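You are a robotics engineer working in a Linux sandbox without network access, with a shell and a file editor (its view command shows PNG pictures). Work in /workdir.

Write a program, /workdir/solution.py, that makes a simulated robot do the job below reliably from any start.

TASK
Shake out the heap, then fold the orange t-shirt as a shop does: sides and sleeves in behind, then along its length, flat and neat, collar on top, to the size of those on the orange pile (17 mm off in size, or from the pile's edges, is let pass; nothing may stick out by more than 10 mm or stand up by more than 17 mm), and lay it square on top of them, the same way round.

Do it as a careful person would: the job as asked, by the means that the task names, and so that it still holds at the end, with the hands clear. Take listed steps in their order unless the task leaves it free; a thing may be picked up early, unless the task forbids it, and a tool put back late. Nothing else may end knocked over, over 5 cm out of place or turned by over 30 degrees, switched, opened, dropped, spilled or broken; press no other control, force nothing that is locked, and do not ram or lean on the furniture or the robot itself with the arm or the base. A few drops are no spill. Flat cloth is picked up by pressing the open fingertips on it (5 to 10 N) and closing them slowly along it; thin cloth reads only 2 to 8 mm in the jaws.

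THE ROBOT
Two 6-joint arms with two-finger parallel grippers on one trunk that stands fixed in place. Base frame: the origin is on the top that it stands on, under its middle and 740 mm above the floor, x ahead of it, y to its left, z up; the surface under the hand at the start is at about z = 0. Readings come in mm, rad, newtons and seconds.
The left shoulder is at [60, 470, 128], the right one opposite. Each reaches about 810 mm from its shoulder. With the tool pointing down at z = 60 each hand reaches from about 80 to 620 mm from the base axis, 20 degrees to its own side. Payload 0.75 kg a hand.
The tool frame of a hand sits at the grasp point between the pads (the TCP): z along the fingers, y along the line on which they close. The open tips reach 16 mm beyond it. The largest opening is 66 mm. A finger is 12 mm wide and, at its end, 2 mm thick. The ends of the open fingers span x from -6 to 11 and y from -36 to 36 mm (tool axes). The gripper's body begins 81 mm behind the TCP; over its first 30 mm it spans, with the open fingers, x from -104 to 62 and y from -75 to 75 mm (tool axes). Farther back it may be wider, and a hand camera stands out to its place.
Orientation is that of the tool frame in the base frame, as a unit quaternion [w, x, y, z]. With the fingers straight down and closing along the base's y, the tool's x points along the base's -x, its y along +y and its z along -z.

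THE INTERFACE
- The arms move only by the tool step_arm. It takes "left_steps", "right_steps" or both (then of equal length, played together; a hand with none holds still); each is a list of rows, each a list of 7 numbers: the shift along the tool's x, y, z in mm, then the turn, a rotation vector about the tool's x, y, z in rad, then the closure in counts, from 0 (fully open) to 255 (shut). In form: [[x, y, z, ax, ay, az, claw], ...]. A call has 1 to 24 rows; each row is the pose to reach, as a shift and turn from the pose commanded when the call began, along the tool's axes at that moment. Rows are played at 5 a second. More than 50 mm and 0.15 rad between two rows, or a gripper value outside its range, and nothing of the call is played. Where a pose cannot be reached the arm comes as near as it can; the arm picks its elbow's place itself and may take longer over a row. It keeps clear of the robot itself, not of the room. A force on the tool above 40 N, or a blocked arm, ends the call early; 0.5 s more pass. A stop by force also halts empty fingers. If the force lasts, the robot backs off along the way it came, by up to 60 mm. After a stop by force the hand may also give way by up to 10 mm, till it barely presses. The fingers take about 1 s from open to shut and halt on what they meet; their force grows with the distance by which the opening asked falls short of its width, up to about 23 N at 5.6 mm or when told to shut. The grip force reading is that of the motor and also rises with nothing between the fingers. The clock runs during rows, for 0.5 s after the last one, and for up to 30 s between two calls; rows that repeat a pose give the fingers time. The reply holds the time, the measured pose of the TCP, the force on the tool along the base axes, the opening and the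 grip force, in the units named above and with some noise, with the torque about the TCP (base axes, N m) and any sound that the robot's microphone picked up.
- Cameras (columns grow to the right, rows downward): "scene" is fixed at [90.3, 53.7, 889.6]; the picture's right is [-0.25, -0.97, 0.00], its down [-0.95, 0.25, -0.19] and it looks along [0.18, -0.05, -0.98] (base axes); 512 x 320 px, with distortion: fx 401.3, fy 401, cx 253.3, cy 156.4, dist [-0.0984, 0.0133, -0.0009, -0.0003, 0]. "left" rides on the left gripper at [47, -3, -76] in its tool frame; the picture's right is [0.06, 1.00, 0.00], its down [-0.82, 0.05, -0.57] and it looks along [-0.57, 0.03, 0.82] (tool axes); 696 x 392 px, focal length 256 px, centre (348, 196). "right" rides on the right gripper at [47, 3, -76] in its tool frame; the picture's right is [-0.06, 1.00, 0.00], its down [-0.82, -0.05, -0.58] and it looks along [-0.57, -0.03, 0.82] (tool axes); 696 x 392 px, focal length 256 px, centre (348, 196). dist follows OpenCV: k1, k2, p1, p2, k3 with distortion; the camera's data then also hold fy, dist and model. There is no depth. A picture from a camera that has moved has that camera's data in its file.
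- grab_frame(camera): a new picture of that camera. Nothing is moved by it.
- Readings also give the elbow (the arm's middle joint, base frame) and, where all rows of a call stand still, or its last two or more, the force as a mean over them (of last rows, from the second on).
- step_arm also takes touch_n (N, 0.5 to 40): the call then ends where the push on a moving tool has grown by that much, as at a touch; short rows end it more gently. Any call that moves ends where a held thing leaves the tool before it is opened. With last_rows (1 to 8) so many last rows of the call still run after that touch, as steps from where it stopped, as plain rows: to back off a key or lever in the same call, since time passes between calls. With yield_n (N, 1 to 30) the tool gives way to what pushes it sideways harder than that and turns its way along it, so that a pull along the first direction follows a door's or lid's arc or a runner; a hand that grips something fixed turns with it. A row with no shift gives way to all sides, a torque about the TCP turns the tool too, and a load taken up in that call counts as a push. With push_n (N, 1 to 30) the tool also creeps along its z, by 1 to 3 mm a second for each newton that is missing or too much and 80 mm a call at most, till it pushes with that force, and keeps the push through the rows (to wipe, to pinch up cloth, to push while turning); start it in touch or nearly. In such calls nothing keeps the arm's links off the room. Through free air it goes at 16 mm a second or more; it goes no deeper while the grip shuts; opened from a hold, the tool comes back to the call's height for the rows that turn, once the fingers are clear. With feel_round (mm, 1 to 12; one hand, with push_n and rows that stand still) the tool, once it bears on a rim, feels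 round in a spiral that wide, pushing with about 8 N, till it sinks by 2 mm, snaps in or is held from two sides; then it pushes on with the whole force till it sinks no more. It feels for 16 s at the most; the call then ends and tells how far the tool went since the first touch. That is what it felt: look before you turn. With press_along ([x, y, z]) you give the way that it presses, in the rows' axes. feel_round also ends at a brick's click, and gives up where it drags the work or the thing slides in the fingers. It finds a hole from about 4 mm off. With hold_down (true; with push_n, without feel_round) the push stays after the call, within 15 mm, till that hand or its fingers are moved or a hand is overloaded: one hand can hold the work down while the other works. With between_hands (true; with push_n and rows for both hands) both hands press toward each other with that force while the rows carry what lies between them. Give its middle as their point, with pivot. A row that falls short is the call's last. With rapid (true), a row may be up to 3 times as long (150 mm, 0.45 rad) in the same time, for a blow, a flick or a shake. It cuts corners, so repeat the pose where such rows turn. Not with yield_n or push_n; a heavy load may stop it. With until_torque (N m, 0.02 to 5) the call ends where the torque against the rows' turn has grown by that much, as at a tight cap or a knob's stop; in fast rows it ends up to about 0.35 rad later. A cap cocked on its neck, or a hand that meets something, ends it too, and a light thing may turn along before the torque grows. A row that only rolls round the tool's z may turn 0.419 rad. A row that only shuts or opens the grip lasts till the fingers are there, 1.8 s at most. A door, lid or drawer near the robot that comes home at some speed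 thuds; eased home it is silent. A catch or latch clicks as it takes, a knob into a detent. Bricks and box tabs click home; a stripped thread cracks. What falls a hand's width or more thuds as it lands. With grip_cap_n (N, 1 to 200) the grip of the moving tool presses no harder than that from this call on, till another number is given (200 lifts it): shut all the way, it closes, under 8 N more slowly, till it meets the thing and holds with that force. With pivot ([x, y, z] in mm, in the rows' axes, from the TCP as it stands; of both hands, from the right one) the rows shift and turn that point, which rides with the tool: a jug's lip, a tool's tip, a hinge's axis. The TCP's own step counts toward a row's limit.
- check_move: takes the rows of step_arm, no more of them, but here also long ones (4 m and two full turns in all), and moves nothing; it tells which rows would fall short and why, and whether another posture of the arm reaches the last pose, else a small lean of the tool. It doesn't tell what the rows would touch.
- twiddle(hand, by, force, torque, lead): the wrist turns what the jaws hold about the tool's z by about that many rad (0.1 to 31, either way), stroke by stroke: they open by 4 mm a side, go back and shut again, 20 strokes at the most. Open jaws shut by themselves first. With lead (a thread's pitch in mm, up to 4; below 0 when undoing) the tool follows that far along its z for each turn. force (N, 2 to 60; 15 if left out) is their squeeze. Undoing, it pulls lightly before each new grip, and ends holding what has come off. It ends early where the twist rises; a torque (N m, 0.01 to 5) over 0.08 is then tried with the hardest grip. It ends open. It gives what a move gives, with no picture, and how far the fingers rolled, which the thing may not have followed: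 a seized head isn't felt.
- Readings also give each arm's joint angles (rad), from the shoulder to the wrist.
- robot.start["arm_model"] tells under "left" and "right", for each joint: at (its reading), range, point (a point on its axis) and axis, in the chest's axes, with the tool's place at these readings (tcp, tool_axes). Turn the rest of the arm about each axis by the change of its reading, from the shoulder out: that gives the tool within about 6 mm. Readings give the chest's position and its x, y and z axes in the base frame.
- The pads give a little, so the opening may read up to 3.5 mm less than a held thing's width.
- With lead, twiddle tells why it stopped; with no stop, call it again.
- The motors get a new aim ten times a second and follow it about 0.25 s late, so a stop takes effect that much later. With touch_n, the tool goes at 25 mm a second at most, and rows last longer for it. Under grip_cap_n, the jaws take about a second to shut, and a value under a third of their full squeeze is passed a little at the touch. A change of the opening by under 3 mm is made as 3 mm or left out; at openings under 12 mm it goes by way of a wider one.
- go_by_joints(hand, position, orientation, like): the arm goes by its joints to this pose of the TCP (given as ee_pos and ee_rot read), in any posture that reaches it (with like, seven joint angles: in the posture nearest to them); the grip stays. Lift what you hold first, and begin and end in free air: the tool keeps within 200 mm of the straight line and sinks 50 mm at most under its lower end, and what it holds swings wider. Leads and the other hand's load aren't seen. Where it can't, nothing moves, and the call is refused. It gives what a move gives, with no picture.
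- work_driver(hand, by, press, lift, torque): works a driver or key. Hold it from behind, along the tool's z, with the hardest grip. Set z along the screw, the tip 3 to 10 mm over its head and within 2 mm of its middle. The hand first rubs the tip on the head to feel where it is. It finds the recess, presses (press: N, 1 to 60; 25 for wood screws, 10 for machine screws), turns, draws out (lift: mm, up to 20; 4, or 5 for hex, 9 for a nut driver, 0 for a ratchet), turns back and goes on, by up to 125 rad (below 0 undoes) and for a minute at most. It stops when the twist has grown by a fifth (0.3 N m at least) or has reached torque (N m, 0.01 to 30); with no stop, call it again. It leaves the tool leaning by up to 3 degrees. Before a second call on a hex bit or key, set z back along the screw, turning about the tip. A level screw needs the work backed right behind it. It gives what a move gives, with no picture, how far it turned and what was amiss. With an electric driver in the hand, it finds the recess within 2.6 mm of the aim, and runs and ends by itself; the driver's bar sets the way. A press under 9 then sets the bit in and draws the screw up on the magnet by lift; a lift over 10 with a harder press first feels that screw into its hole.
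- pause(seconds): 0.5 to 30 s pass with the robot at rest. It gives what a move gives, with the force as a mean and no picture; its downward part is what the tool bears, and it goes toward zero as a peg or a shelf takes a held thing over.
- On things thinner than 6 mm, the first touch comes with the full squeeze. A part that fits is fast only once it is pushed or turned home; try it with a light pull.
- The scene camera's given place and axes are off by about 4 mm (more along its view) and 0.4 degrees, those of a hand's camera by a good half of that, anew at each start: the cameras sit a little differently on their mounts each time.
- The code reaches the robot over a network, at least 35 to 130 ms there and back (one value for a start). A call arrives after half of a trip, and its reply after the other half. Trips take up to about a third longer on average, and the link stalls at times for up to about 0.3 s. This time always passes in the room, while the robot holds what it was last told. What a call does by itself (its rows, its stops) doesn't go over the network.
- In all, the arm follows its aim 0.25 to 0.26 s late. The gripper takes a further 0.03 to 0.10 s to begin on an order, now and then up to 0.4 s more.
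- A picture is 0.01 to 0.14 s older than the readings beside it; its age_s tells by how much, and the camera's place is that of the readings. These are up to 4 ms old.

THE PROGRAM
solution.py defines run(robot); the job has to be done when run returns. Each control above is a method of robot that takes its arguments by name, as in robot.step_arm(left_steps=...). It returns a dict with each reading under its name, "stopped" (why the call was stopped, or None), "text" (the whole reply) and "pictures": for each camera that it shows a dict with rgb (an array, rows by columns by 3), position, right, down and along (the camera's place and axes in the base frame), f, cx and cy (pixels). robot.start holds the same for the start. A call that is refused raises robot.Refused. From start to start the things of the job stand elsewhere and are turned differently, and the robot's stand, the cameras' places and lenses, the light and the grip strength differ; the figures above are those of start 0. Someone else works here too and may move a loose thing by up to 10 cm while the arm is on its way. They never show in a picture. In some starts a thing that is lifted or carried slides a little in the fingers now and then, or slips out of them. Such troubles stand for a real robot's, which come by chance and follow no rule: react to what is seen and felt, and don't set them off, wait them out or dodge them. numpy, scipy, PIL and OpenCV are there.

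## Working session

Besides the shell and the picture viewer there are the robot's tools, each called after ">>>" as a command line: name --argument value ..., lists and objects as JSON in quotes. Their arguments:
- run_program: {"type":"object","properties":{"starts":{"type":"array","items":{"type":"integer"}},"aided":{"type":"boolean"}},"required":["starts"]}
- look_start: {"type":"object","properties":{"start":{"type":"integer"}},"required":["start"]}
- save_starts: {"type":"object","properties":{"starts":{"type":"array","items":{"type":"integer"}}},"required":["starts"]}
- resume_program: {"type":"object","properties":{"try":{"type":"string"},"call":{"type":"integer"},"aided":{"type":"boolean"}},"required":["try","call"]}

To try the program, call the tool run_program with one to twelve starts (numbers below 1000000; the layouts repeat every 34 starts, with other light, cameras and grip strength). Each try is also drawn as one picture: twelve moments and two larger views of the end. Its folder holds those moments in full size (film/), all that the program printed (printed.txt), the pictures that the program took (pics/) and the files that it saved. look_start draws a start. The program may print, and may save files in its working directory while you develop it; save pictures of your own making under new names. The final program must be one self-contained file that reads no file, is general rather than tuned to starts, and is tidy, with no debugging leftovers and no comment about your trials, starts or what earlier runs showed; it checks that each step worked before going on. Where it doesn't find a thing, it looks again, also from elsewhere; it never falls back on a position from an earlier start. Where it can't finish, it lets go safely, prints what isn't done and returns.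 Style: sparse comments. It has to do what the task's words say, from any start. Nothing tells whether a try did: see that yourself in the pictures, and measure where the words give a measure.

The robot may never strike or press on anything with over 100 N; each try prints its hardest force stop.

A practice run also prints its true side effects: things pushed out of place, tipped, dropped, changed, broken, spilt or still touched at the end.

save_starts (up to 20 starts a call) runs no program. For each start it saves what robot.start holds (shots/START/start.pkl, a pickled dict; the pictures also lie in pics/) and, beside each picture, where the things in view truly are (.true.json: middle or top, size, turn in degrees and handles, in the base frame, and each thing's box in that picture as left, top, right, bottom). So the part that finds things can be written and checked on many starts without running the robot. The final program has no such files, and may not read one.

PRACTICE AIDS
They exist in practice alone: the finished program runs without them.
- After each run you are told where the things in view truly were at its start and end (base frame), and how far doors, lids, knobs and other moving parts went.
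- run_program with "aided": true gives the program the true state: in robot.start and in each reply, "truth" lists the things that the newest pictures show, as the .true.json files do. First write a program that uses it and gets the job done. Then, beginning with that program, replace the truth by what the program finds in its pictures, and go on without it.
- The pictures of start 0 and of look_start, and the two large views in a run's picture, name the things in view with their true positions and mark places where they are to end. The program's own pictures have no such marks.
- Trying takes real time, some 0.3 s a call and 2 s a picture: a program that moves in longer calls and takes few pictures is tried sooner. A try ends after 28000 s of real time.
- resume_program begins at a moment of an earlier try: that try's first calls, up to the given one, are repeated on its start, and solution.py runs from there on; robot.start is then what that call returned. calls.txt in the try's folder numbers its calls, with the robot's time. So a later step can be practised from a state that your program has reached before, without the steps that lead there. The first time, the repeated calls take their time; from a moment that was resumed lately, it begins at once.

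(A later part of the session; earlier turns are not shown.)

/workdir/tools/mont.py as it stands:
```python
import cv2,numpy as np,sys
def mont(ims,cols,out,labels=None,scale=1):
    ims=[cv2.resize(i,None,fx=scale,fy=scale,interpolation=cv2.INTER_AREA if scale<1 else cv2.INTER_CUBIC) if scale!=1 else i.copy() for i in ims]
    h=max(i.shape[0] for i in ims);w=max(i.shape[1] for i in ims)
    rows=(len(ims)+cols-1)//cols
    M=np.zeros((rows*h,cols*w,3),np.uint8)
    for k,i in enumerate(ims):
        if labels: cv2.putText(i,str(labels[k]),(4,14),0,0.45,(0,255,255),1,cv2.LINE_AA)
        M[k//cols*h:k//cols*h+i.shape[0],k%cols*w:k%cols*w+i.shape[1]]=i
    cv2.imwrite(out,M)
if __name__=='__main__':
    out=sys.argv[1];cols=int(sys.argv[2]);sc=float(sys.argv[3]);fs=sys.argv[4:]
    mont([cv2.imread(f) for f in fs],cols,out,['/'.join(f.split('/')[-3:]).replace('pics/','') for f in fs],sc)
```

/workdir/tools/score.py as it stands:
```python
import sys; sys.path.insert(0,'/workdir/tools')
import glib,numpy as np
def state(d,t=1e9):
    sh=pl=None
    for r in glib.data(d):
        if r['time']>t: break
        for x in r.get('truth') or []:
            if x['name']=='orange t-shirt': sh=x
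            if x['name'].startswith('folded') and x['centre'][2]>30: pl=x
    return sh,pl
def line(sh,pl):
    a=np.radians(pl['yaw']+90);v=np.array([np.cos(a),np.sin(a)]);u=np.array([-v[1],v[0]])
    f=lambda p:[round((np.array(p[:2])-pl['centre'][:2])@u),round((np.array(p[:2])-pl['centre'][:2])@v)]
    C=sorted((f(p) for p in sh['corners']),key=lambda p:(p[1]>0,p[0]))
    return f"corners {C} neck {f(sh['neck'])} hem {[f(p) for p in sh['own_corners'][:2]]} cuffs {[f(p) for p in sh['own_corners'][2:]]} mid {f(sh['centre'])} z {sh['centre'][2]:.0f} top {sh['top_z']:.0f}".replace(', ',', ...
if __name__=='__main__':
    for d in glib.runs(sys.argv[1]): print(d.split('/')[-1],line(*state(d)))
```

```bash
cd /workdir; grep -v "truth" runs/024_start221/log.txt | cut -c1-170 | tail -70; grep -n "hem corner" -B12 -A12 src/g_batch4/f_job.py | head -80
```

```text
[t=82.0 r=563] 17r ['push_n'] | l [584,-64,14] e[5,-5,17] op 44.0 F[-13,11,6] | r [509,-275,13] e[1,3,-11] op 44.3 F[-1,-2,18]
    ! right hand out of reach, approached as far as the arm can: row 8 (row 8: joint 2 at its end (1 is at the shoulder); short by 0.0 mm and 0.0 rad)
[t=83.6 r=573] 2r  | l [589,-68,25] e[-1,-3,-1] op 0.0 F[-5,3,5] | r [508,-271,-13] e[5,-2,12] op 2.2 F[-4,-3,13]
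[t=84.6 r=579] 2r  | l [589,-68,40] e[-2,-1,-19] op 0.0 F[-1,0,1] | r [508,-271,40] e[-4,-4,-21] op 2.2 F[-1,-1,-4]
GRIP left op 0.0 in 13 side 3
GRIP right op 2.2 in 14 side -3
    strain 167
[t=86.7 r=596] 6r  | l [591,-75,31] e[-1,0,-5] op 50.2 F[-15,11,7]
    align left [ 21. -15.] rim -1.8
[t=91.5 r=633] 19r ['push_n','press_along'] | l [594,-75,14] e[-1,-4,6] op 0.0 F[1,-1,6]
[t=92.3 r=640] 1r  | l [594,-75,40] e[-3,-2,-20] op 0.0 F[1,-2,2]
GRIP left op 0.0 in 14 side 10
    strain 61
[t=93.8 r=652] 4r  | l [587,-76,24] e[1,-1,7] op 56.2 F[-19,14,5]
    align left [ 21. -15.] rim -14.2
[t=98.0 r=693] 17r ['push_n','press_along'] | l [601,-75,14] e[-2,-5,5] op 1.9 F[-13,8,8]
[t=98.8 r=703] 1r  | l [602,-75,40] e[-4,-2,-10] op 1.9 F[-14,11,2]
GRIP left op 1.9 in 21 side 11
[t=102.3 r=733] 13r  | l [344,-86,270] e[-1,-7,-16] op 1.9 F[3,-9,5] | r [363,-272,520] e[-2,-6,-6] op 2.2 F[-7,4,-14]
[t=105.7 r=763] 10r ['rapid'] | l [344,-86,270] e[0,-6,0] op 1.9 F[-8,10,-5] | r [363,-272,520] e[-1,-6,-4] op 2.2 F[-8,3,-12]
[t=111.3 r=801] 24r  | l [248,-13,210] e[0,-4,2] op 1.9 F[2,-3,3] | r [342,-294,140] e[1,-2,-6] op 1.9 F[7,1,1]
[t=113.2 r=815] 6r  | l [191,-13,14] e[-2,0,3] op 1.9 F[0,-3,3] | r [241,-304,14] e[3,0,2] op 1.9 F[1,0,4]
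[t=114.8 r=826] 5r  | l [173,16,24] e[0,3,-14] op 25.7 F[4,-10,-2] | r [244,-334,26] e[-1,1,-3] op 26.2 F[4,2,-4]
[t=116.0 r=834] 3r  | l [173,16,114] e[-2,2,-18] op 25.7 F[0,2,-4] | r [244,-334,116] e[-1,1,-8] op 26.2 F[1,0,-4]
[t=120.5 r=839] 18r  | l [300,530,250] e[5,-3,3] op 65.9 F[6,1,4] | r [300,-530,250] e[0,-1,-11] op 65.9 F[1,-1,-4]
== flat 7
fit 0.63 [ 335. -338.] -0.05
respread 412
    strain 177
[t=126.8 r=847] 24r  | l [596,-80,80] e[-3,-2,-12] op 44.3 F[-4,3,2] | r [440,-292,80] e[0,-1,2] op 44.0 F[1,0,3]
[t=128.4 r=851] 4r  | l [596,-80,27] e[-1,-1,-2] op 44.3 F[3,1,5] | r [440,-292,27] e[2,-1,5] op 44.0 F[1,1,3]
    align left [ 27. -47.] rim -9.3
    align right [-10.   0.] rim -0.6
[t=133.4 r=881] 19r ['push_n'] | l [603,-99,14] e[-1,1,10] op 0.0 F[-13,13,9] | r [441,-294,13] e[3,2,-12] op 2.2 F[-1,-1,9]
    TIGHT left -1 row 16 [[603.0, -99.0, 14.0]]
[t=134.4 r=888] 2r  | l [602,-97,40] e[-2,1,-19] op 0.0 F[10,-11,1] | r [441,-290,40] e[-5,-4,-14] op 2.2 F[0,0,-5]
GRIP left op 0.0 in 13 side -9
GRIP right op 2.2 in 14 side -2
    strain 231
[t=137.3 r=905] 10r  | l [601,-113,31] e[0,0,15] op 50.5 F[-16,10,8]
    TIGHT left -6 row 9 [[601.0, -113.0, 31.0]]
    align left [ 27. -47.] rim None
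[t=138.8 r=913] 24r ['push_n','press_along'] | l [600,-113,20] e[-3,-1,14] op 50.2 F[-5,3,8]
    TIGHT left -12 row 15 [[600.0, -113.0, 24.0]]
    ! right hand out of reach, approached as far as the arm can: row 3 (row 3: joint 2 at its end (1 is at the shoulder); short by 1.0 mm and 0.052 rad)
[t=140.4 r=922] 5r  | l [597,-114,29] e[-2,-2,6] op 0.0 F[-7,8,11]
    TIGHT left -7 row 2 [[597.0, -114.0, 30.0]]
    ! right hand out of reach, approached as far as the arm can: row 5 (row 5: joint 2 at its end (1 is at the shoulder); short by 2.0 mm and 0.07 rad)
[t=141.8 r=929] 3r  | l [595,-116,40] e[1,4,-4] op 0.0 F[-14,14,4]
    TIGHT left 0 row 0 [[595.0, -116.0, 37.0]]
GRIP left op 0.0 in 19 side 9
    strain 122
[t=144.4 r=941] 9r  | l [596,-114,24] e[5,4,10] op 54.3 F[7,-7,13]
    TIGHT left -5 row 8 [[596.0, -114.0, 24.0]]
    align left [ 27. -47.] rim None
[t=149.3 r=968] 24r ['push_n','press_along'] | l [592,-118,13] e[5,2,32] op 51.6 F[0,-5,12]
    TIGHT left -45 row 17 [[592.0, -119.0, 13.0]]
    ! right hand out of reach, approached as far as the arm can: row 18 (row 18: joint 2 at its end (1 is at the shoulder); short by 1.0 mm and 0.035 rad)
[t=151.0 r=979] 4r  | l [596,-117,39] e[-3,-4,9] op 0.0 F[-3,0,16]
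    TIGHT left -24 row 2 [[596.0, -117.0, 40.0]]
    ! right hand out of reach, approached as far as the arm can: row 4 (row 4: joint 2 at its end (1 is at the shoulder); short by 4.0 mm and 0.157 rad)
[t=152.4 r=988] 1r  | l [593,-121,40] e[-1,4,1] op 0.0 F[0,3,19]
    TIGHT left -2 row 0 [[593.0, -121.0, 40.0]]
GRIP left op 0.0 in 21 side 14
TROUBLE the fingers did not get the cloth
[t=153.3 r=996] 1r  | r [441,-290,40] e[-3,-3,-9] op 2.2 F[2,1,-2]
[t=155.7 r=1007] 3r  | l [593,-121,40] e[0,4,1] op 64.3 F[-1,-4,18] | r [441,-290,40] e[-2,-4,-9] op 65.9 F[1,0,-2]
    TIGHT left -2 row 0 [[593.0, -121.0, 40.0]]
[t=156.9 r=1012] 3r  | l [553,-76,130] e[-2,10,-66] op 65.9 F[8,-9,-3] | r [441,-290,130] e[-2,-3,-15] op 65.9 F[0,0,-4]
[t=162.1 r=1017] 21r  | l [300,530,250] e[-2,3,-21] op 65.9 F[7,2,4] | r [300,-530,250] e[4,-4,-6] op 65.9 F[6,-1,3]
285-                return view, outline
286-        raise Failed("the shirt does not come to lie face down")
287-
288-    def second_fold(self, view, outline):
289-        """Folds the far side and sleeve in. Gives a frame on the middle line of the strip."""
290-        near, out = seen(view.edge(self.folded_at.at(205, -30), -self.folded_at.v, 160, 130), "the first fold")
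291-        F = Frame(near, angle_of(-out))
292-        cuff = outline[np.argmax(F.of(outline)[1])]
293-        hem = seen(view.edge(F.at(-100, 190), -F.u, 30, 170), "the hem")
294-        side = seen(view.edge(hem[0] + 60 * F.u, F.v, 45, 130), "the shirt's side")
295-        cuff = seen(view.rim(cuff - VAR["cuff"] * F.u - 60 * F.v, F.v, 80), "the cuff")
296-        sites = flap_sites(meet(hem, side) + 17 * F.u, cuff - 2 * F.v, F.v)
297:        log("hem corner", np.round(F.of(sites["right"].edge)), "cuff", np.round(F.of(cuff)))  # DEBUG
298-        grips, starts, ends = self.grab(view, sites, 25), {}, {}
299-        for h, flat, taken_up, down in (("right", 242, 26, 0), ("left", 328 - 0.78 * VAR["cuff"], *VAR["sleeve"])):
300-            # Cloth that lies in a pleat is drawn out first.
301-            (edge, depth), t = grips[h], F.of(sites[h].edge)[1]
302-            pleat = max(flat - t, 0)
303-            starts[h] = edge + (pleat - depth) * F.v
304-            ends[h] = edge - (2 * (t - WIDTH) + pleat - taken_up) * F.v - down * F.u
305-
306-        def arc(h, a):
307-            z = 16 + 10 * a / math.pi + VAR["loft"] * (norm(ends[h] - starts[h]) / 2 - 10) * math.sin(a)
308-            tip = xyz(starts[h] + (ends[h] - starts[h]) * (1 - math.cos(a)) / 2, z)
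309-            tip[0] = min(tip[0], self.room.limit - 45 if self.room.wall else 999)
```

```bash
cd /workdir; grep -v "truth" runs/026_start476/log.txt | cut -c1-190 | sed 's/ r=[0-9]*//' | tail -130
```

```text
[t=108.5] 2r  | l [153,36,0] e[8,2,8] op 3.0 F[-1,4,3] | r [243,-329,-2] e[2,4,11] op 3.6 F[3,0,6]
== layS0 9
LAY S0 far 280 [184, 200, 213, 298, 284, 180] fit 0.81
[t=111.5] 10r  | l [305,65,390] e[1,11,5] op 3.0 F[-6,8,-10] | r [388,-291,335] e[-6,-3,3] op 3.6 F[-7,-2,-8]
[t=114.9] 14r ['rapid'] | l [175,39,26] e[6,6,7] op 3.0 F[0,3,2] | r [260,-321,26] e[-2,1,6] op 3.6 F[-4,-2,1]
[t=115.9] 2r  | l [155,30,2] e[4,8,6] op 3.0 F[0,8,3] | r [247,-326,3] e[1,3,9] op 3.6 F[-1,1,5]
== layF3 10
LAY F3 far 255 [186, 199, 213, 222, 223, 178] fit 0.73
[t=118.9] 10r  | l [334,72,390] e[4,7,3] op 3.0 F[-7,8,-10] | r [417,-284,335] e[-7,-3,4] op 3.6 F[-9,-2,-9]
[t=122.1] 13r ['rapid'] | l [175,39,26] e[6,3,11] op 3.0 F[0,1,3] | r [260,-321,26] e[0,2,9] op 3.6 F[-2,1,1]
[t=123.1] 2r  | l [155,32,-2] e[7,7,7] op 3.0 F[-1,7,3] | r [245,-327,0] e[-2,0,9] op 3.6 F[-4,-4,2]
== layF2 11
LAY F2 far 255 [184, 200, 213, 224, 224, 188] fit 0.72
[t=126.4] 11r  | l [343,78,400] e[2,8,7] op 3.0 F[-8,7,-12] | r [427,-282,400] e[-2,-1,4] op 3.6 F[-9,-2,-11]
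[t=130.6] 18r ['rapid'] | l [175,39,26] e[9,3,12] op 2.6 F[0,-2,3] | r [260,-321,26] e[2,6,11] op 3.6 F[0,1,4]
[t=131.6] 2r  | l [152,33,-3] e[6,8,9] op 2.6 F[0,6,3] | r [243,-330,-2] e[4,5,12] op 3.6 F[2,0,6]
== layS0 12
LAY S0 far 280 [186, 201, 213, 309, 289, 186] fit 0.82
[t=133.5] 5r  | l [148,68,8] e[8,2,-1] op 34.3 F[1,-9,-2] | r [252,-364,8] e[-1,2,5] op 34.0 F[5,3,-3]
[t=134.7] 3r  | l [148,68,98] e[7,8,-8] op 34.3 F[2,1,-5] | r [252,-364,98] e[-4,0,-2] op 34.0 F[1,0,-6]
apart 370
[t=138.7] 16r  | l [300,530,250] e[5,4,-8] op 66.0 F[0,0,-5] | r [300,-530,250] e[-5,1,1] op 66.0 F[-5,2,-6]
== flat 13
fit 0.87 [ 272. -343.] 0.05
neckline 0.0
line [[-1.0, 93.0], [417.0, 61.0], [432.0, 22.0]] length 419
    strain 0
[t=143.8] 19r  | l [315,67,24] e[7,3,10] op 49.5 F[2,-1,3] | r [364,-324,24] e[0,2,10] op 50.5 F[1,0,3]
    align right [2. 2.] rim -0.8
    align left [2. 7.] rim 0.5
[t=148.2] 17r ['push_n'] | l [308,65,13] e[4,-1,-12] op 3.0 F[-4,4,7] | r [366,-325,13] e[1,4,-10] op 5.3 F[2,0,8]
[t=149.1] 2r  | l [308,63,40] e[0,8,-18] op 3.0 F[0,2,-5] | r [365,-324,40] e[-7,-1,-5] op 4.6 F[-1,0,-5]
GRIP right op 4.6 in 16 side -1
GRIP left op 3.0 in 19 side -3
    stretch 398 -0.9
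[t=150.1] 1r  | l [307,68,40] e[1,3,-13] op 3.0 F[7,-10,-1] | r [366,-328,40] e[-6,1,-3] op 4.6 F[1,1,-5]
    stretch 402 5.4
[t=152.5] 9r  | l [336,108,400] e[-3,7,-2] op 3.0 F[-7,5,-10] | r [427,-282,400] e[-6,-2,5] op 4.3 F[-9,-1,-10]
[t=154.3] 5r ['rapid'] | l [336,108,400] e[-1,5,6] op 3.0 F[-7,6,-13] | r [427,-282,400] e[-2,-3,7] op 4.3 F[-11,-1,-12]
[t=158.4] 18r ['rapid'] | l [168,69,26] e[6,2,5] op 3.0 F[-1,-2,3] | r [260,-321,26] e[1,-1,10] op 4.3 F[-1,1,2]
[t=159.4] 2r  | l [148,64,4] e[6,4,5] op 3.0 F[0,0,4] | r [244,-324,-1] e[-3,-2,7] op 4.6 F[-2,-3,4]
== layS0 14
LAY S0 far 280 [242, 242, 238, 281, 290, 298] fit 0.87
[t=161.4] 5r  | l [146,100,17] e[6,3,-5] op 34.0 F[0,-7,-3] | r [253,-358,9] e[-7,0,1] op 33.7 F[1,-1,-6]
[t=162.6] 3r  | l [146,100,107] e[4,9,-12] op 34.0 F[1,0,-5] | r [253,-358,99] e[-8,-3,-2] op 33.7 F[1,1,-6]
apart 401
[t=166.6] 16r  | l [300,530,250] e[3,7,-12] op 65.7 F[-2,0,-5] | r [300,-530,250] e[-5,1,1] op 66.0 F[-6,2,-5]
== flat 15
fit 0.86 [ 346. -309.] 0.31
neckline 0.0
hem corner [-180.  254.] cuff [117. 333.]
    strain 2
[t=171.6] 19r  | l [462,64,27] e[7,4,9] op 44.2 F[2,-2,3] | r [471,-247,27] e[1,0,12] op 44.2 F[3,1,3]
    align right [3. 3.] rim -0.9
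    align left [-3. -0.] rim -2.7
[t=176.1] 17r ['push_n'] | l [455,56,13] e[7,-2,-11] op 2.3 F[-1,1,9] | r [473,-244,13] e[0,0,-12] op 3.6 F[-2,-2,10]
[t=176.9] 1r  | l [453,51,25] e[1,10,-22] op 2.3 F[-1,1,-4] | r [470,-245,25] e[-6,-2,-15] op 3.6 F[-1,-1,-5]
GRIP right op 3.6 in 12 side -1
GRIP left op 2.3 in 11 side 5
[t=180.3] 13r  | l [216,-29,47] e[6,7,6] op 2.0 F[1,1,3] | r [370,-274,33] e[-1,0,-3] op 3.6 F[6,5,-1]
[t=181.4] 2r  | l [207,-37,17] e[7,11,2] op 2.0 F[-1,12,0] | r [369,-274,15] e[2,2,8] op 3.6 F[1,1,4]
== flap 16
[t=183.2] 5r  | l [180,-45,29] e[7,10,2] op 31.7 F[0,12,0] | r [342,-282,28] e[1,1,-1] op 31.7 F[7,3,-3]
[t=184.4] 3r  | l [180,-45,119] e[7,9,-22] op 31.7 F[0,2,-5] | r [342,-282,118] e[-3,-3,-6] op 31.7 F[0,2,-6]
[t=189.0] 19r  | l [300,530,250] e[9,8,-5] op 65.7 F[7,2,3] | r [300,-530,250] e[-1,1,-2] op 66.0 F[-4,2,-6]
== strip 17
strip 439 181 order 0 drag 210 cost 27
    strain 1
[t=194.9] 23r  | l [287,94,27] e[9,4,8] op 56.1 F[2,-1,3] | r [157,52,27] e[1,2,5] op 56.1 F[1,3,4]
    align left [8. 1.] rim 0.2
    align right [6. 2.] rim 0.1
[t=199.4] 17r ['push_n'] | l [297,95,13] e[4,2,-10] op 4.6 F[0,5,11] | r [154,49,13] e[7,4,-6] op 4.0 F[0,6,9]
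[t=200.7] 1r  | l [290,90,30] e[5,11,-12] op 2.3 F[-1,0,-5] | r [160,48,30] e[-1,-5,-17] op 3.6 F[0,-2,-4]
GRIP left op 2.3 in 18 side 2
GRIP right op 3.6 in 17 side 2
held [[407.0, 73.0], [405.0, -71.0]]
[t=202.8] 7r  | l [274,193,200] e[9,5,-3] op 2.3 F[6,-6,2] | r [127,147,200] e[0,4,-23] op 3.6 F[-1,16,2]
== dragged 18
moved [229.  21.] -0.011
[t=206.4] 14r  | l [378,-68,40] e[4,7,2] op 2.0 F[-10,12,-2] | r [230,-110,40] e[-3,4,8] op 3.6 F[1,1,3]
[t=207.4] 2r  | l [375,-79,18] e[6,7,4] op 2.0 F[-9,13,0] | r [234,-118,12] e[-3,0,5] op 3.6 F[-4,-6,3]
== folded 19
[t=210.0] 5r  | l [387,-119,30] e[9,9,-10] op 28.4 F[8,-11,0] | r [244,-152,23] e[-1,2,-2] op 28.4 F[3,7,-3]
[t=211.1] 3r  | l [387,-119,120] e[6,6,-26] op 28.4 F[4,-4,-3] | r [244,-152,113] e[-4,-3,-7] op 28.4 F[1,1,-6]
[t=216.3] 21r  | l [300,530,250] e[13,10,-5] op 66.0 F[6,2,3] | r [300,-530,250] e[-2,2,-6] op 66.0 F[1,1,-5]
    strain 6
[t=220.4] 17r  | l [65,250,362] e[11,6,-2] op 66.0 F[6,-3,5]
[t=224.2] 15r  | l [300,530,250] e[8,7,-5] op 66.0 F[7,1,4]
pile hand [100. 253.] 0.049 scene [ 96. 260.] 0.094 0.96
last stop 0.0 0.66
    strain 0
    strain 5
[t=230.2] 24r  | l [21,305,185] e[6,8,4] op 44.2 F[1,0,3] | r [95,152,185] e[1,-1,-3] op 44.2 F[-3,-13,-3]
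[t=231.8] 5r  | l [-1,317,94] e[6,5,2] op 44.2 F[-1,2,4] | r [16,181,94] e[-1,3,5] op 44.2 F[1,4,4]
    sight left [ -1. 317.  70.] [ 21. -15.]
    sight right [ 16. 181.  70.] [-3.  4.]
[t=233.2] 3r  | l [-3,312,183] e[9,7,-5] op 44.2 F[-1,0,-4] | r [16,181,186] e[-3,4,-26] op 44.2 F[2,19,3]
[t=238.9] 24r  | l [300,476,243] e[4,6,-2] op 65.7 F[-4,0,-6] | r [347,-486,244] e[2,3,-3] op 65.7 F[8,0,4]
[t=239.9] 2r  | l [300,530,250] e[6,6,-5] op 65.7 F[-6,-2,-6] | r [300,-530,250] e[5,0,-3] op 65.7 F[6,-2,3]
== stack 21
stack 227 193 [257.  83.] -2.95
tow run 120 lead 80 via [75 75] cost 57 strain 24
    strain 1
[t=246.1] 22r  | l [337,81,32] e[9,6,11] op 55.8 F[2,-2,2] | r [191,46,32] e[0,4,8] op 56.1 F[1,2,3]
    align left [2. 3.] rim 0.8
    align right [-5. 15.] rim 1.0
[t=250.3] 17r ['push_n'] | l [326,80,13] e[7,-4,-8] op 7.9 F[0,0,9] | r [179,50,13] e[5,11,-1] op 7.3 F[2,-4,10]
[t=251.1] 1r  | l [323,74,25] e[2,10,-17] op 7.3 F[-2,1,-3] | r [181,55,25] e[2,0,-12] op 7.3 F[0,0,1]
GRIP left op 7.3 in 23 side 1
GRIP right op 7.3 in 20 side 1
held [[23.0, -71.0], [23.0, 74.0]] sides [ 94. -94.]
[t=254.7] 14r  | l [337,301,130] e[6,3,-9] op 7.3 F[5,-3,0] | r [180,274,130] e[8,-1,-7] op 6.3 F[1,-17,0]
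== towing 22
[t=258.0] 13r  | l [167,337,130] e[10,7,-4] op 6.9 F[4,-5,2] | r [137,205,130] e[1,3,-32] op 5.9 F[5,16,-1]
== towing 23
[t=260.3] 8r  | l [25,309,80] e[10,7,-4] op 6.6 F[0,1,5] | r [15,180,80] e[-1,3,-6] op 5.9 F[-1,-17,-1]
[t=261.3] 2r  | l [15,302,73] e[13,12,-6] op 6.9 F[4,5,0] | r [16,177,75] e[-2,4,-11] op 6.3 F[0,11,4]
== landed 24
[t=263.1] 5r  | r [19,150,89] e[-3,2,-29] op 36.0 F[1,16,0]
[t=264.2] 3r  | r [19,150,179] e[-3,3,-33] op 36.0 F[-1,-1,-4]
[t=266.2] 5r  | l [-14,300,84] e[12,9,-6] op 35.6 F[4,3,-3]
[t=267.4] 3r  | l [-14,300,174] e[11,9,-12] op 35.6 F[-1,-1,-6]
[t=273.3] 24r  | l [301,503,246] e[3,9,-9] op 65.7 F[-5,-1,-5] | r [322,-508,246] e[1,3,-9] op 65.7 F[8,-2,4]
[t=274.0] 1r  | l [300,530,250] e[5,9,-9] op 65.7 F[-5,-2,-6] | r [300,-530,250] e[2,2,-9] op 65.7 F[6,-3,4]
== laid 25
    strain 6
[t=278.2] 17r  | l [65,250,362] e[11,9,-6] op 65.7 F[5,-4,4]
over [ 4.  1.  9. -6.]
[t=281.9] 15r  | l [300,530,250] e[9,9,-9] op 65.7 F[6,2,4]
== end 26
```

```bash
cd /workdir; python3 tools/score.py '026_*'; cat tools/endv.py; python3 tools/endv.py '026_*' 'towing,landed,laid,over' 8
```

```text
026_start476 corners [[-69,-97],[98,-96],[-87,104],[101,106]] neck [13,114] hem [[60,93],[-33,76]] cuffs [[-60,41],[39,58]] mid [7,2] z 62 top 82
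026_start477 corners [[467,-153],[481,-274],[615,-147],[665,-292]] neck [488,-239] hem [[586,-204],[606,-179]] cuffs [[517,-165],[654,-297]] mid [546,-218] z 33 top 96
026_start478 corners [[-43,-108],[93,-99],[-56,102],[116,94]] neck [21,110] hem [[70,76],[-45,65]] cuffs [[-63,-32],[9,67]] mid [19,-7] z 62 top 94
026_start480 corners [[-81,-98],[88,-117],[-58,122],[105,105]] neck [12,123] hem [[67,56],[-48,52]] cuffs [[-69,43],[92,11]] mid [7,-2] z 62 top 87
026_start481 corners [[156,225],[237,59],[364,312],[422,158]] neck [403,244] hem [[368,158],[320,256]] cuffs [[249,270],[320,65]] mid [285,181] z 12 top 38
026_start483 corners [[-82,-124],[103,-94],[-117,77],[110,107]] neck [45,125] hem [[30,74],[-50,7]] cuffs [[-58,73],[98,5]] mid [10,-5] z 61 top 85
026_start484 corners [[126,161],[179,113],[366,449],[572,220]] neck [183,252] hem [[553,236],[445,305]] cuffs [[178,130],[356,445]] mid [334,260] z 11 top 37
026_start488 corners [[-72,-108],[106,-121],[-54,104],[148,61]] neck [28,98] hem [[-9,72],[136,17]] cuffs [[89,56],[46,14]] mid [32,-16] z 56 top 82
026_start498 corners [[-74,-95],[101,-110],[-51,147],[179,122]] neck [22,88] hem [[70,-39],[-48,-6]] cuffs [[67,125],[136,113]] mid [33,31] z 55 top 98
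026_start501 corners [[-48,-115],[118,-119],[-44,95],[139,88]] neck [51,109] hem [[93,59],[-9,60]] cuffs [[-88,-2],[117,-11]] mid [37,-16] z 55 top 91
026_start502 corners [[-68,-100],[87,-119],[-74,97],[115,75]] neck [24,110] hem [[57,66],[1,40]] cuffs [[-10,47],[95,-33]] mid [15,-12] z 63 top 88
026_start504 corners [[614,-17],[292,158],[379,277],[660,128]] neck [371,131] hem [[620,52],[650,103]] cuffs [[344,48],[368,271]] mid [444,129] z 13 top 43
import sys; sys.path.insert(0,'/workdir/tools')
from mont import mont; import glib,cv2,glob,numpy as np
S=glib.build()
# endv.py pat tags cols: pictures in the true pile's frame (collar up), at z
def pile(d,which=-1):
    P=[t for r in glib.data(d) for t in (r.get('truth') or []) if t['name'].startswith('folded') and t['centre'][2]>30]
    p=P[which];return S.Frame(p['centre'][:2],np.radians(p['yaw']+90))
def view(c,F,z,r=190,res=1.0,box=True):
    k=np.arange(r,-r,-res);T,Sx=np.meshgrid(k,k,indexing='ij');P=F.at(Sx,T)
    uv=S.project(c,np.concatenate([P,np.full(P.shape[:-1]+(1,),z)],-1)).astype(np.float32)
    im=cv2.remap(c['rgb'][...,::-1].copy(),uv,None,cv2.INTER_CUBIC)
    if box:
        for (a,b),col in (((94.5,114.5),(0,255,0)),):
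            cv2.rectangle(im,(int((r-a)/res),int((r-b)/res)),(int((r+a)/res),int((r+b)/res)),col,1)
    return im
if __name__=='__main__':
    ims=[];lab=[]
    for d in glib.runs(sys.argv[1]):
        T=glib.tags(d)
        if not any(x[0]=='laid' for x in T): continue
        F=pile(d);n=d.split('start')[-1]
        for t in sys.argv[2].split(','):
            if t=='over':
                f=sorted(glob.glob(d+'/pics/*_'+('right' if glib.mirrored(d) else 'left')+'.png'))[-1];tr=T[-1][2]
            else:
                x=[x for x in T if x[0]==t]
                if not x: continue
                _,f,tr=x[-1]
            ims.append(view(glib.cam(f),F,65));lab.append(n+' '+t+' '+tr.split('top ')[-1])
    mont(ims,int(sys.argv[3]),'/workdir/view/a.png',lab)
```

View /workdir/view/a.png

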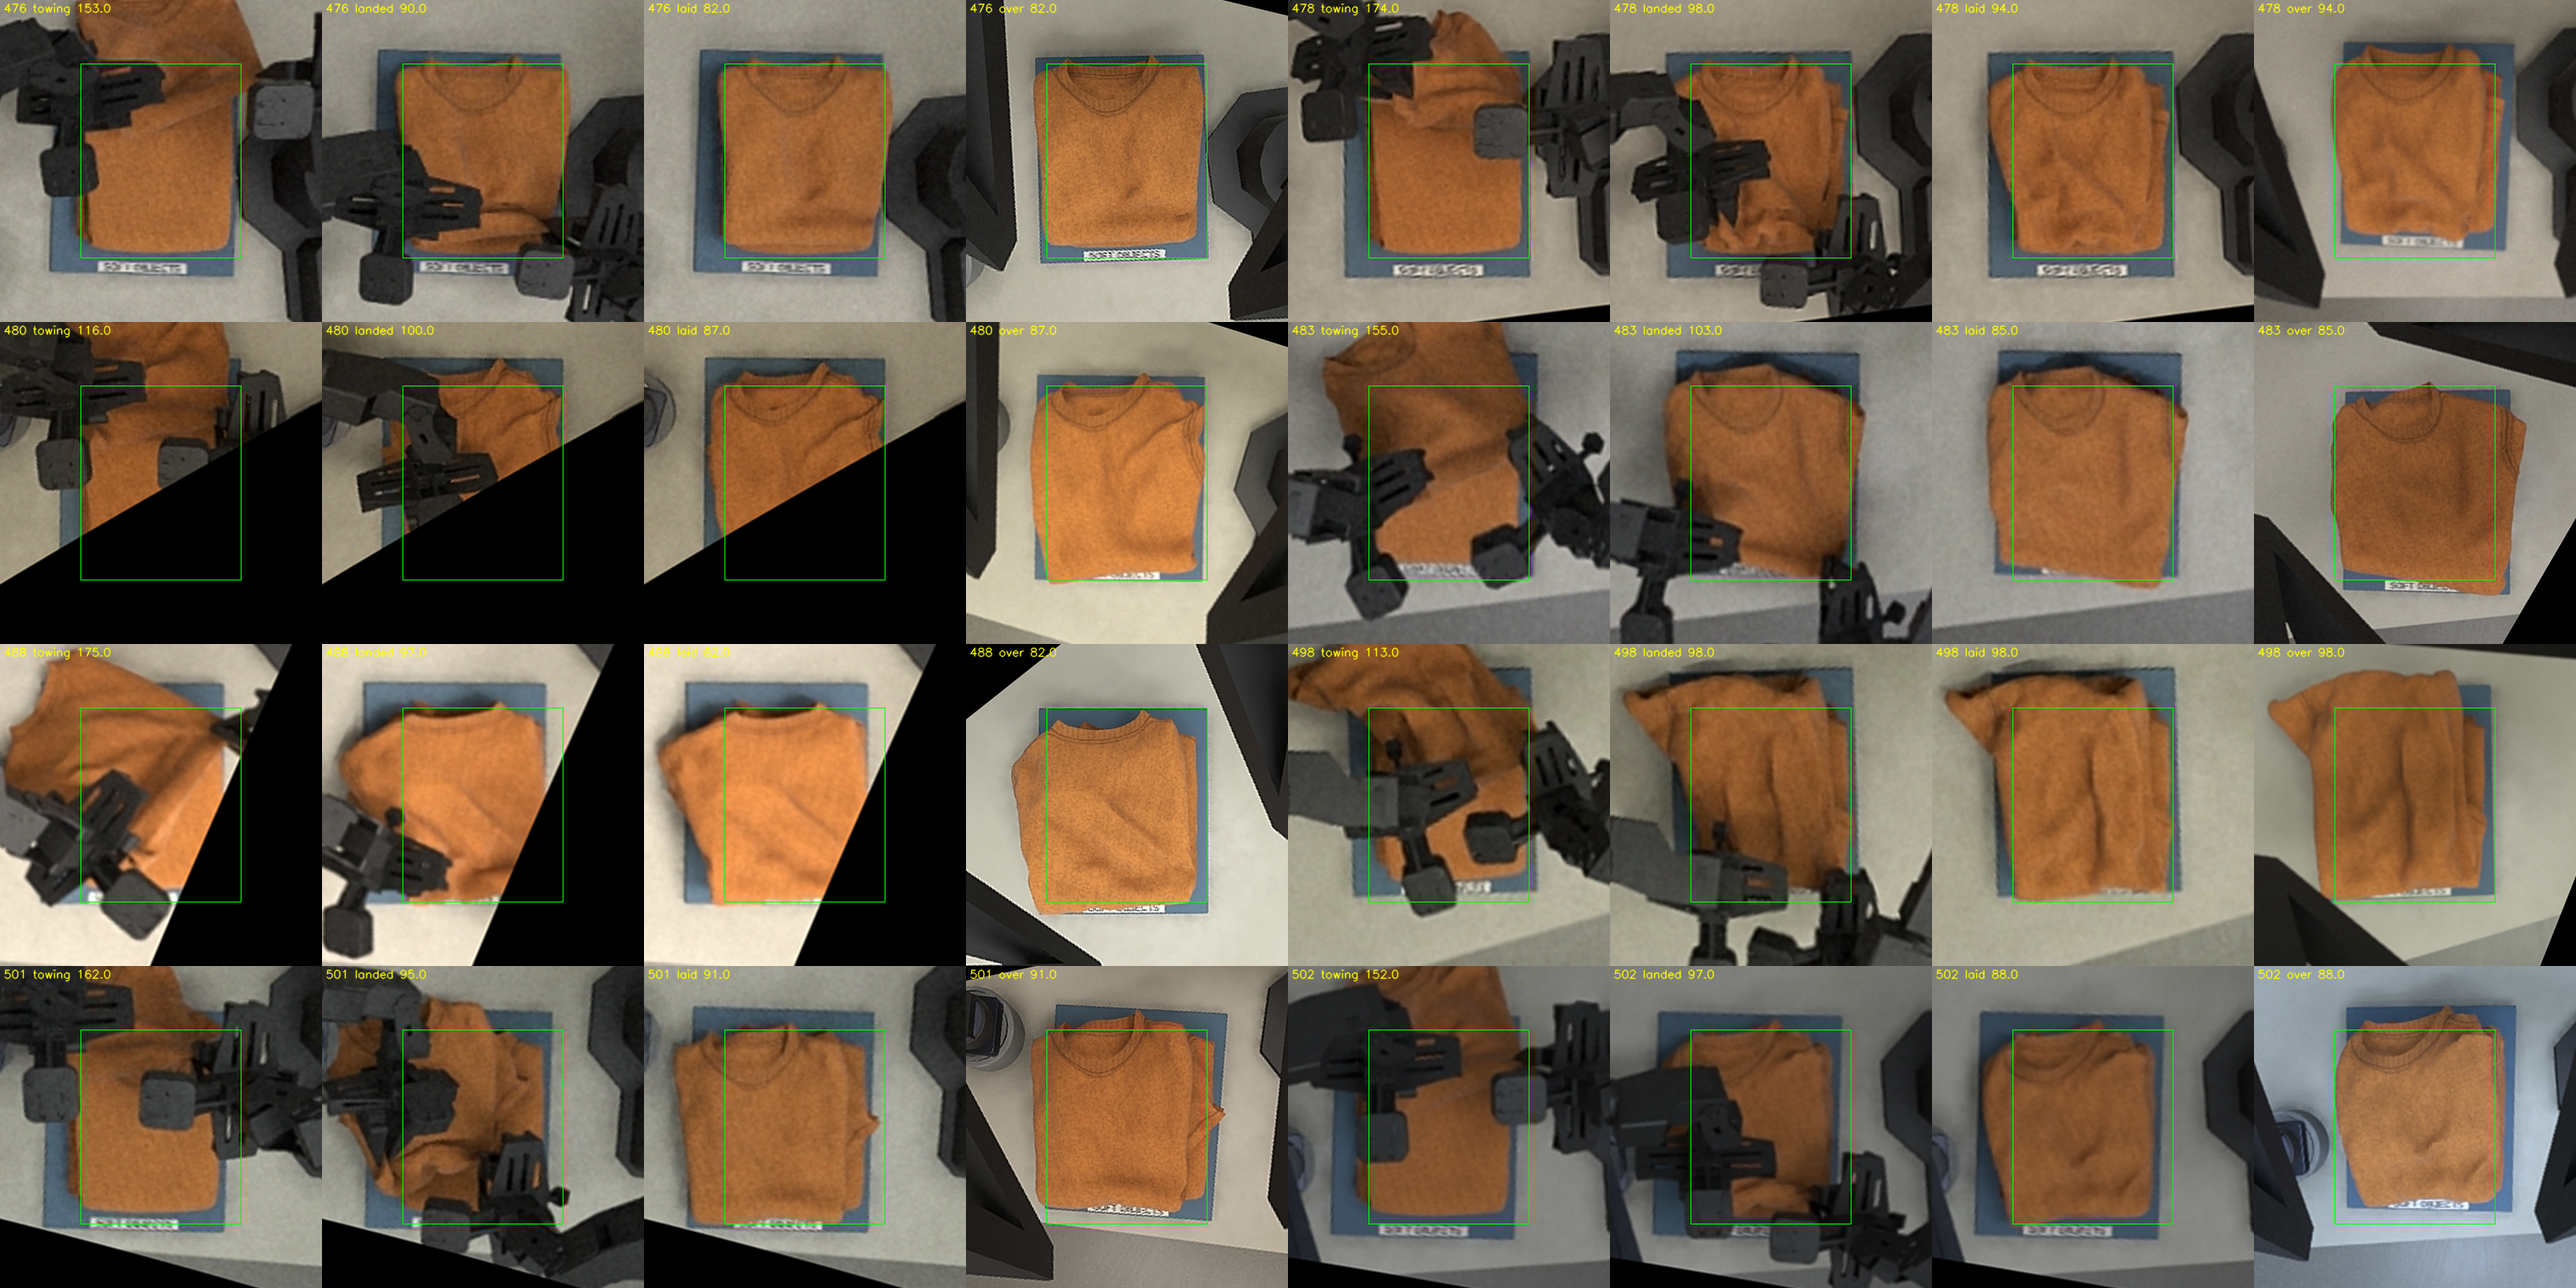

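```bash
cd /workdir; ls -la src tools | head -120; ls runs/011_start60 runs/013_start60 runs/006_start0 | head -60
```

```text
src:
total 208
drwxr-xr-x  8 agent agent  4096 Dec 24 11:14 .
drwxr-xr-x 10 agent agent  4096 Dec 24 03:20 ..
-rw-r--r--  1 agent agent  6529 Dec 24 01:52 base.py
-rw-r--r--  1 agent agent  6460 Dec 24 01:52 base6.py
-rw-r--r--  1 agent agent  1237 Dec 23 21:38 dbg.py
-rw-r--r--  1 agent agent  1436 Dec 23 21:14 exp1.py
-rw-r--r--  1 agent agent  3149 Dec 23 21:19 exp2.py
-rw-r--r--  1 agent agent  1726 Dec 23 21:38 exp3.py
-rw-r--r--  1 agent agent  1658 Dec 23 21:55 exp4.py
-rw-r--r--  1 agent agent 11524 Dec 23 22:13 exp5.py
-rw-r--r--  1 agent agent 15713 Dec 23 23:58 exp6.py
-rw-r--r--  1 agent agent 16741 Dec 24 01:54 exp7.py
drwxr-xr-x  2 agent agent  4096 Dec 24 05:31 g_batch1
drwxr-xr-x  2 agent agent  4096 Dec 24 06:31 g_batch2
drwxr-xr-x  2 agent agent  4096 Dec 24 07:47 g_batch3
drwxr-xr-x  2 agent agent  4096 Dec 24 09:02 g_batch4
drwxr-xr-x  2 agent agent  4096 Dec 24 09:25 g_batch5
drwxr-xr-x  2 agent agent  4096 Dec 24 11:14 g_batch6
-rw-r--r--  1 agent agent 62547 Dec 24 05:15 general1.py
-rw-r--r--  1 agent agent  3312 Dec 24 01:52 grip.py
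-rw-r--r--  1 agent agent  3772 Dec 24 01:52 grip6.py
-rw-r--r--  1 agent agent  1438 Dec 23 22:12 ids.py
-rw-r--r--  1 agent agent  1746 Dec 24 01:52 moves.py
-rw-r--r--  1 agent agent  2748 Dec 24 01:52 moves6.py
-rw-r--r--  1 agent agent  1568 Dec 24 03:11 probe1.py
-rw-r--r--  1 agent agent  3473 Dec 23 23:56 vision.py

tools:
total 128
drwxr-xr-x  2 agent agent 4096 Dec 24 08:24 .
drwxr-xr-x 10 agent agent 4096 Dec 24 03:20 ..
-rw-r--r--  1 agent agent  621 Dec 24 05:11 after.py
-rw-r--r--  1 agent agent 1725 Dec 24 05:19 balls.py
-rw-r--r--  1 agent agent  585 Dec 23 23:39 brief.py
-rw-r--r--  1 agent agent  474 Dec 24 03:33 build.py
-rw-r--r--  1 agent agent  245 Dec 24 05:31 ed.py
-rw-r--r--  1 agent agent 1519 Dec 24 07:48 endv.py
-rw-r--r--  1 agent agent 2071 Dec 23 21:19 fake.py
-rw-r--r--  1 agent agent 3375 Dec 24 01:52 fake2.py
-rw-r--r--  1 agent agent 8371 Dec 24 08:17 fake3.py
-rw-r--r--  1 agent agent 1195 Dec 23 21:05 geo.py
-rw-r--r--  1 agent agent 1562 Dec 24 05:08 glib.py
-rw-r--r--  1 agent agent  723 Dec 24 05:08 grid.py
-rw-r--r--  1 agent agent 1564 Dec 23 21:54 kp.py
-rw-r--r--  1 agent agent 1698 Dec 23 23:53 lagfit.py
-rw-r--r--  1 agent agent 2399 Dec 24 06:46 layouts.pkl
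-rw-r--r--  1 agent agent 1226 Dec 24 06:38 layv.py
-rw-r--r--  1 agent agent  297 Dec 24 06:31 lg.py
-rw-r--r--  1 agent agent  449 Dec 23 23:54 lib.py
-rw-r--r--  1 agent agent  434 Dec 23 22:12 mkids.py
-rw-r--r--  1 agent agent  793 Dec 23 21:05 mont.py
-rw-r--r--  1 agent agent  476 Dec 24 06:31 pilemove.py
-rw-r--r--  1 agent agent 3107 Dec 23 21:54 pnp.py
-rw-r--r--  1 agent agent 1466 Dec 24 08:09 reach2.py
-rw-r--r--  1 agent agent  786 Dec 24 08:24 reach3.py
-rw-r--r--  1 agent agent  951 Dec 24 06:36 score.py
-rw-r--r--  1 agent agent  582 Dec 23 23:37 seq.py
-rw-r--r--  1 agent agent 1043 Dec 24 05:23 stackv.py
-rw-r--r--  1 agent agent  365 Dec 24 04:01 variants.py
runs/006_start0:
calls.txt
film
film.png
log.txt
pics
printed.txt
solution.py

runs/011_start60:
calls.txt
data.jsonl
film
film.png
log.txt
pics
printed.txt
solution.py

runs/013_start60:
calls.txt
data.jsonl
film
film.png
log.txt
pics
printed.txt
solution.py
```

```bash
cd /workdir; grep -n "def \|\"\"\"" src/exp7.py | head -60; grep -n "def \|\"\"\"" src/exp6.py | head -50; sed -n '/def nudge/,/^    def [a-m]/p' src/g_batch2/f_job.py | head -70
```

```text
9:def shirt(A):
16:def snap(A, tag, *cams, z=4.0):
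27:def locate(A, h, wide, p, n, edges):
37:def edge_pose(h, edge, n, facing, lean, width, pitch, out):
47:def scoop(A, wide, sites, kinds, lift=30, pitch=None):
48:    """sites: hand -> (edge point, inward, facing). Gives the edge points in the arm's own frame."""
51:        def poses():
73:def pinch(A, wide, sites, width, lift=40):
76:        def poses():
91:def stretch(A, limit=415):
104:def outline(view, centre, radius, res=1.5):
111:def meet(a, b):
115:def overhead(A, h, p, z=300):
120:def run(robot):
144:    def pair(c, sep, z, lean=0.0):
168:    def hang(xh, yh, zh, xs, zs, lean=0.0, pitch=0.3, D=312):
207:    def line(x, y, z, sw):
278:    def hem_at(s, z, lean):
338:    def over(s, z, lean):
11:def shirt(A):
18:def snap(A, tag, *cams):
29:def locate(A, h, wide, p, n, edges):
46:def scoop(A, wide, sites, kinds, lift=40, tries=3):
47:    """sites: hand -> (edge point, inward, facing). Gives the edge points in the arm's own frame."""
53:        def poses():
79:def pinch(A, wide, sites, kind, lift=40):
83:    def poses():
103:def stretch(A, limit=415):
116:def run(robot):
142:    def pair(c, sep, z, lean=0.0):
167:    def hang(xh, yh, zh, xs, zs, lean=0.0, pitch=0.3, D=312):
191:    def line_sites(wide, inside, u):
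201:    def body_side(wide):
218:    def take_line(wide, sites, first):
228:    def line_pose(ends, u, body, s, z, pinched, sw):
235:    def lay_under(ends, u, body, pinched, *first):
292:    def across(s, z, sw):
    def nudge(self, point, inward, by):
        """Pushes an edge that stands out over the pile inward with the open fingers; False if the hand has no room for it."""
        tips, R, cost = Site(point, inward, depth=-8, z=PILE_TOP - 4, skew=0.2).ways()
        ways = {"right": (np.concatenate([tips, tips]), np.concatenate([R, R * (-1, -1, 1)]), np.concatenate([cost, cost + 3]))}
        via = [xyz(by * inward, 0), xyz(-14 * inward, 0), xyz(-14 * inward, 60)]
        if self.room.strain(ways, via=via).min() > 35:
            return False
        pose = self.room.best(ways, via=via)["right"].but(grip=OPEN)
        self.hover({"right": pose.but(by=xyz(-14 * inward, 0))}, 50)
        pile = self.room.pile
        shift = fit_pile(Picture(self.picture("right")), pile, point)[0].at(*pile.of(point)) - point
        log("nudge", np.round(pile.of(point)), round(by), "shift", shift.round())  # DEBUG
        for s in (-14, by):
            tip = pose.tip + xyz(shift + s * inward, 0)
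            self.move({"right": Pose(tip, pose.R, OPEN), "n": 3})
            self.settle({"right": tip})
        self.picture("right")  # DEBUG
        self.move({"right": self.cmd["right"].but(by=xyz(-16 * inward, 10))})
        self.rise(["right"])
        return True

    def square_up(self, F, length, width):
        """Tows the shirt home if it was laid short, then pats in what stands out. Gives how far anything still does."""
        pile, home = self.room.pile, self.place(length)
        outline = self.inspect()
        if norm(F.origin - home.origin) > 8:
            G = fit_overhang(outline, pile, F, length, width)
            log("overhang", np.round(F.of(G.origin)), round(G.yaw - F.yaw, 2))  # DEBUG
            away = G.at(AXLE, 0) - home.at(AXLE, 0)
            turn = np.clip(wrap(angle_of(away) - angle_of(G.u)), -0.3, 0.3) * (norm(away) > 25)
            self.tow(None, G, turn, max(away @ turned(G.u, turn), 0), wrap(home.yaw - G.yaw - turn), PILE_TOP)
            outline = self.inspect()
        for attempt in range(VAR["nudges"] + 1):
            ways = (pile.u, pile.v, -pile.u, -pile.v)
            over = np.array([(outline - pile.at(0, 5)) @ d - size / 2 for d, size in zip(ways, (*FOLDED[::-1],) * 2)])
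            most = over.max(1)
            log("over", most.round())  # DEBUG
            by = np.minimum(most, (most - np.roll(most, 2)) / 2 + 2)
            k = by.argmax()
            if most.max() < 8 or by[k] < 6 or attempt == VAR["nudges"]:
                break
            along = np.clip(np.mean((outline[over[k] > most[k] - 6] - pile.origin) @ left_of(ways[k])), -50, 50)
            middle = pile.at(0, 5) + (FOLDED[1 - k % 2] / 2 + most[k]) * ways[k]
            if not any(self.nudge(middle + a * left_of(ways[k]), -ways[k], by[k]) for a in (along, 0, -60, 60)):
                break
            outline = self.inspect()
        self.park()
        snap(self, "end")  # DEBUG
        return most.max()

    def put_down(self):
        """Lowers whatever the hands hold, lets go of it and clears them away."""
        hands, self.holding = [h for h in self.holding if self.opening(h) >= 1.2], set()
        low = {h: self.aim(h, xyz(self.cmd[h].tip, min(self.cmd[h].tip[2], 95)), self.cmd[h].R) for h in hands}
        if low:
            self.go(self.room.apart(low))
        self.go({**{h: self.cmd[h].but(grip=OPEN) for h in HANDS}, "n": 3})
        self.rise(HANDS)
        with contextlib.suppress(Failed):
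            self.park()


def run(robot):
    job = Job(robot)
    begin(robot, job)  # DEBUG
    try:
        job.survey()
        job.plan()
    except Failed as trouble:
        print(f"Nothing is done: {trouble}.")
```

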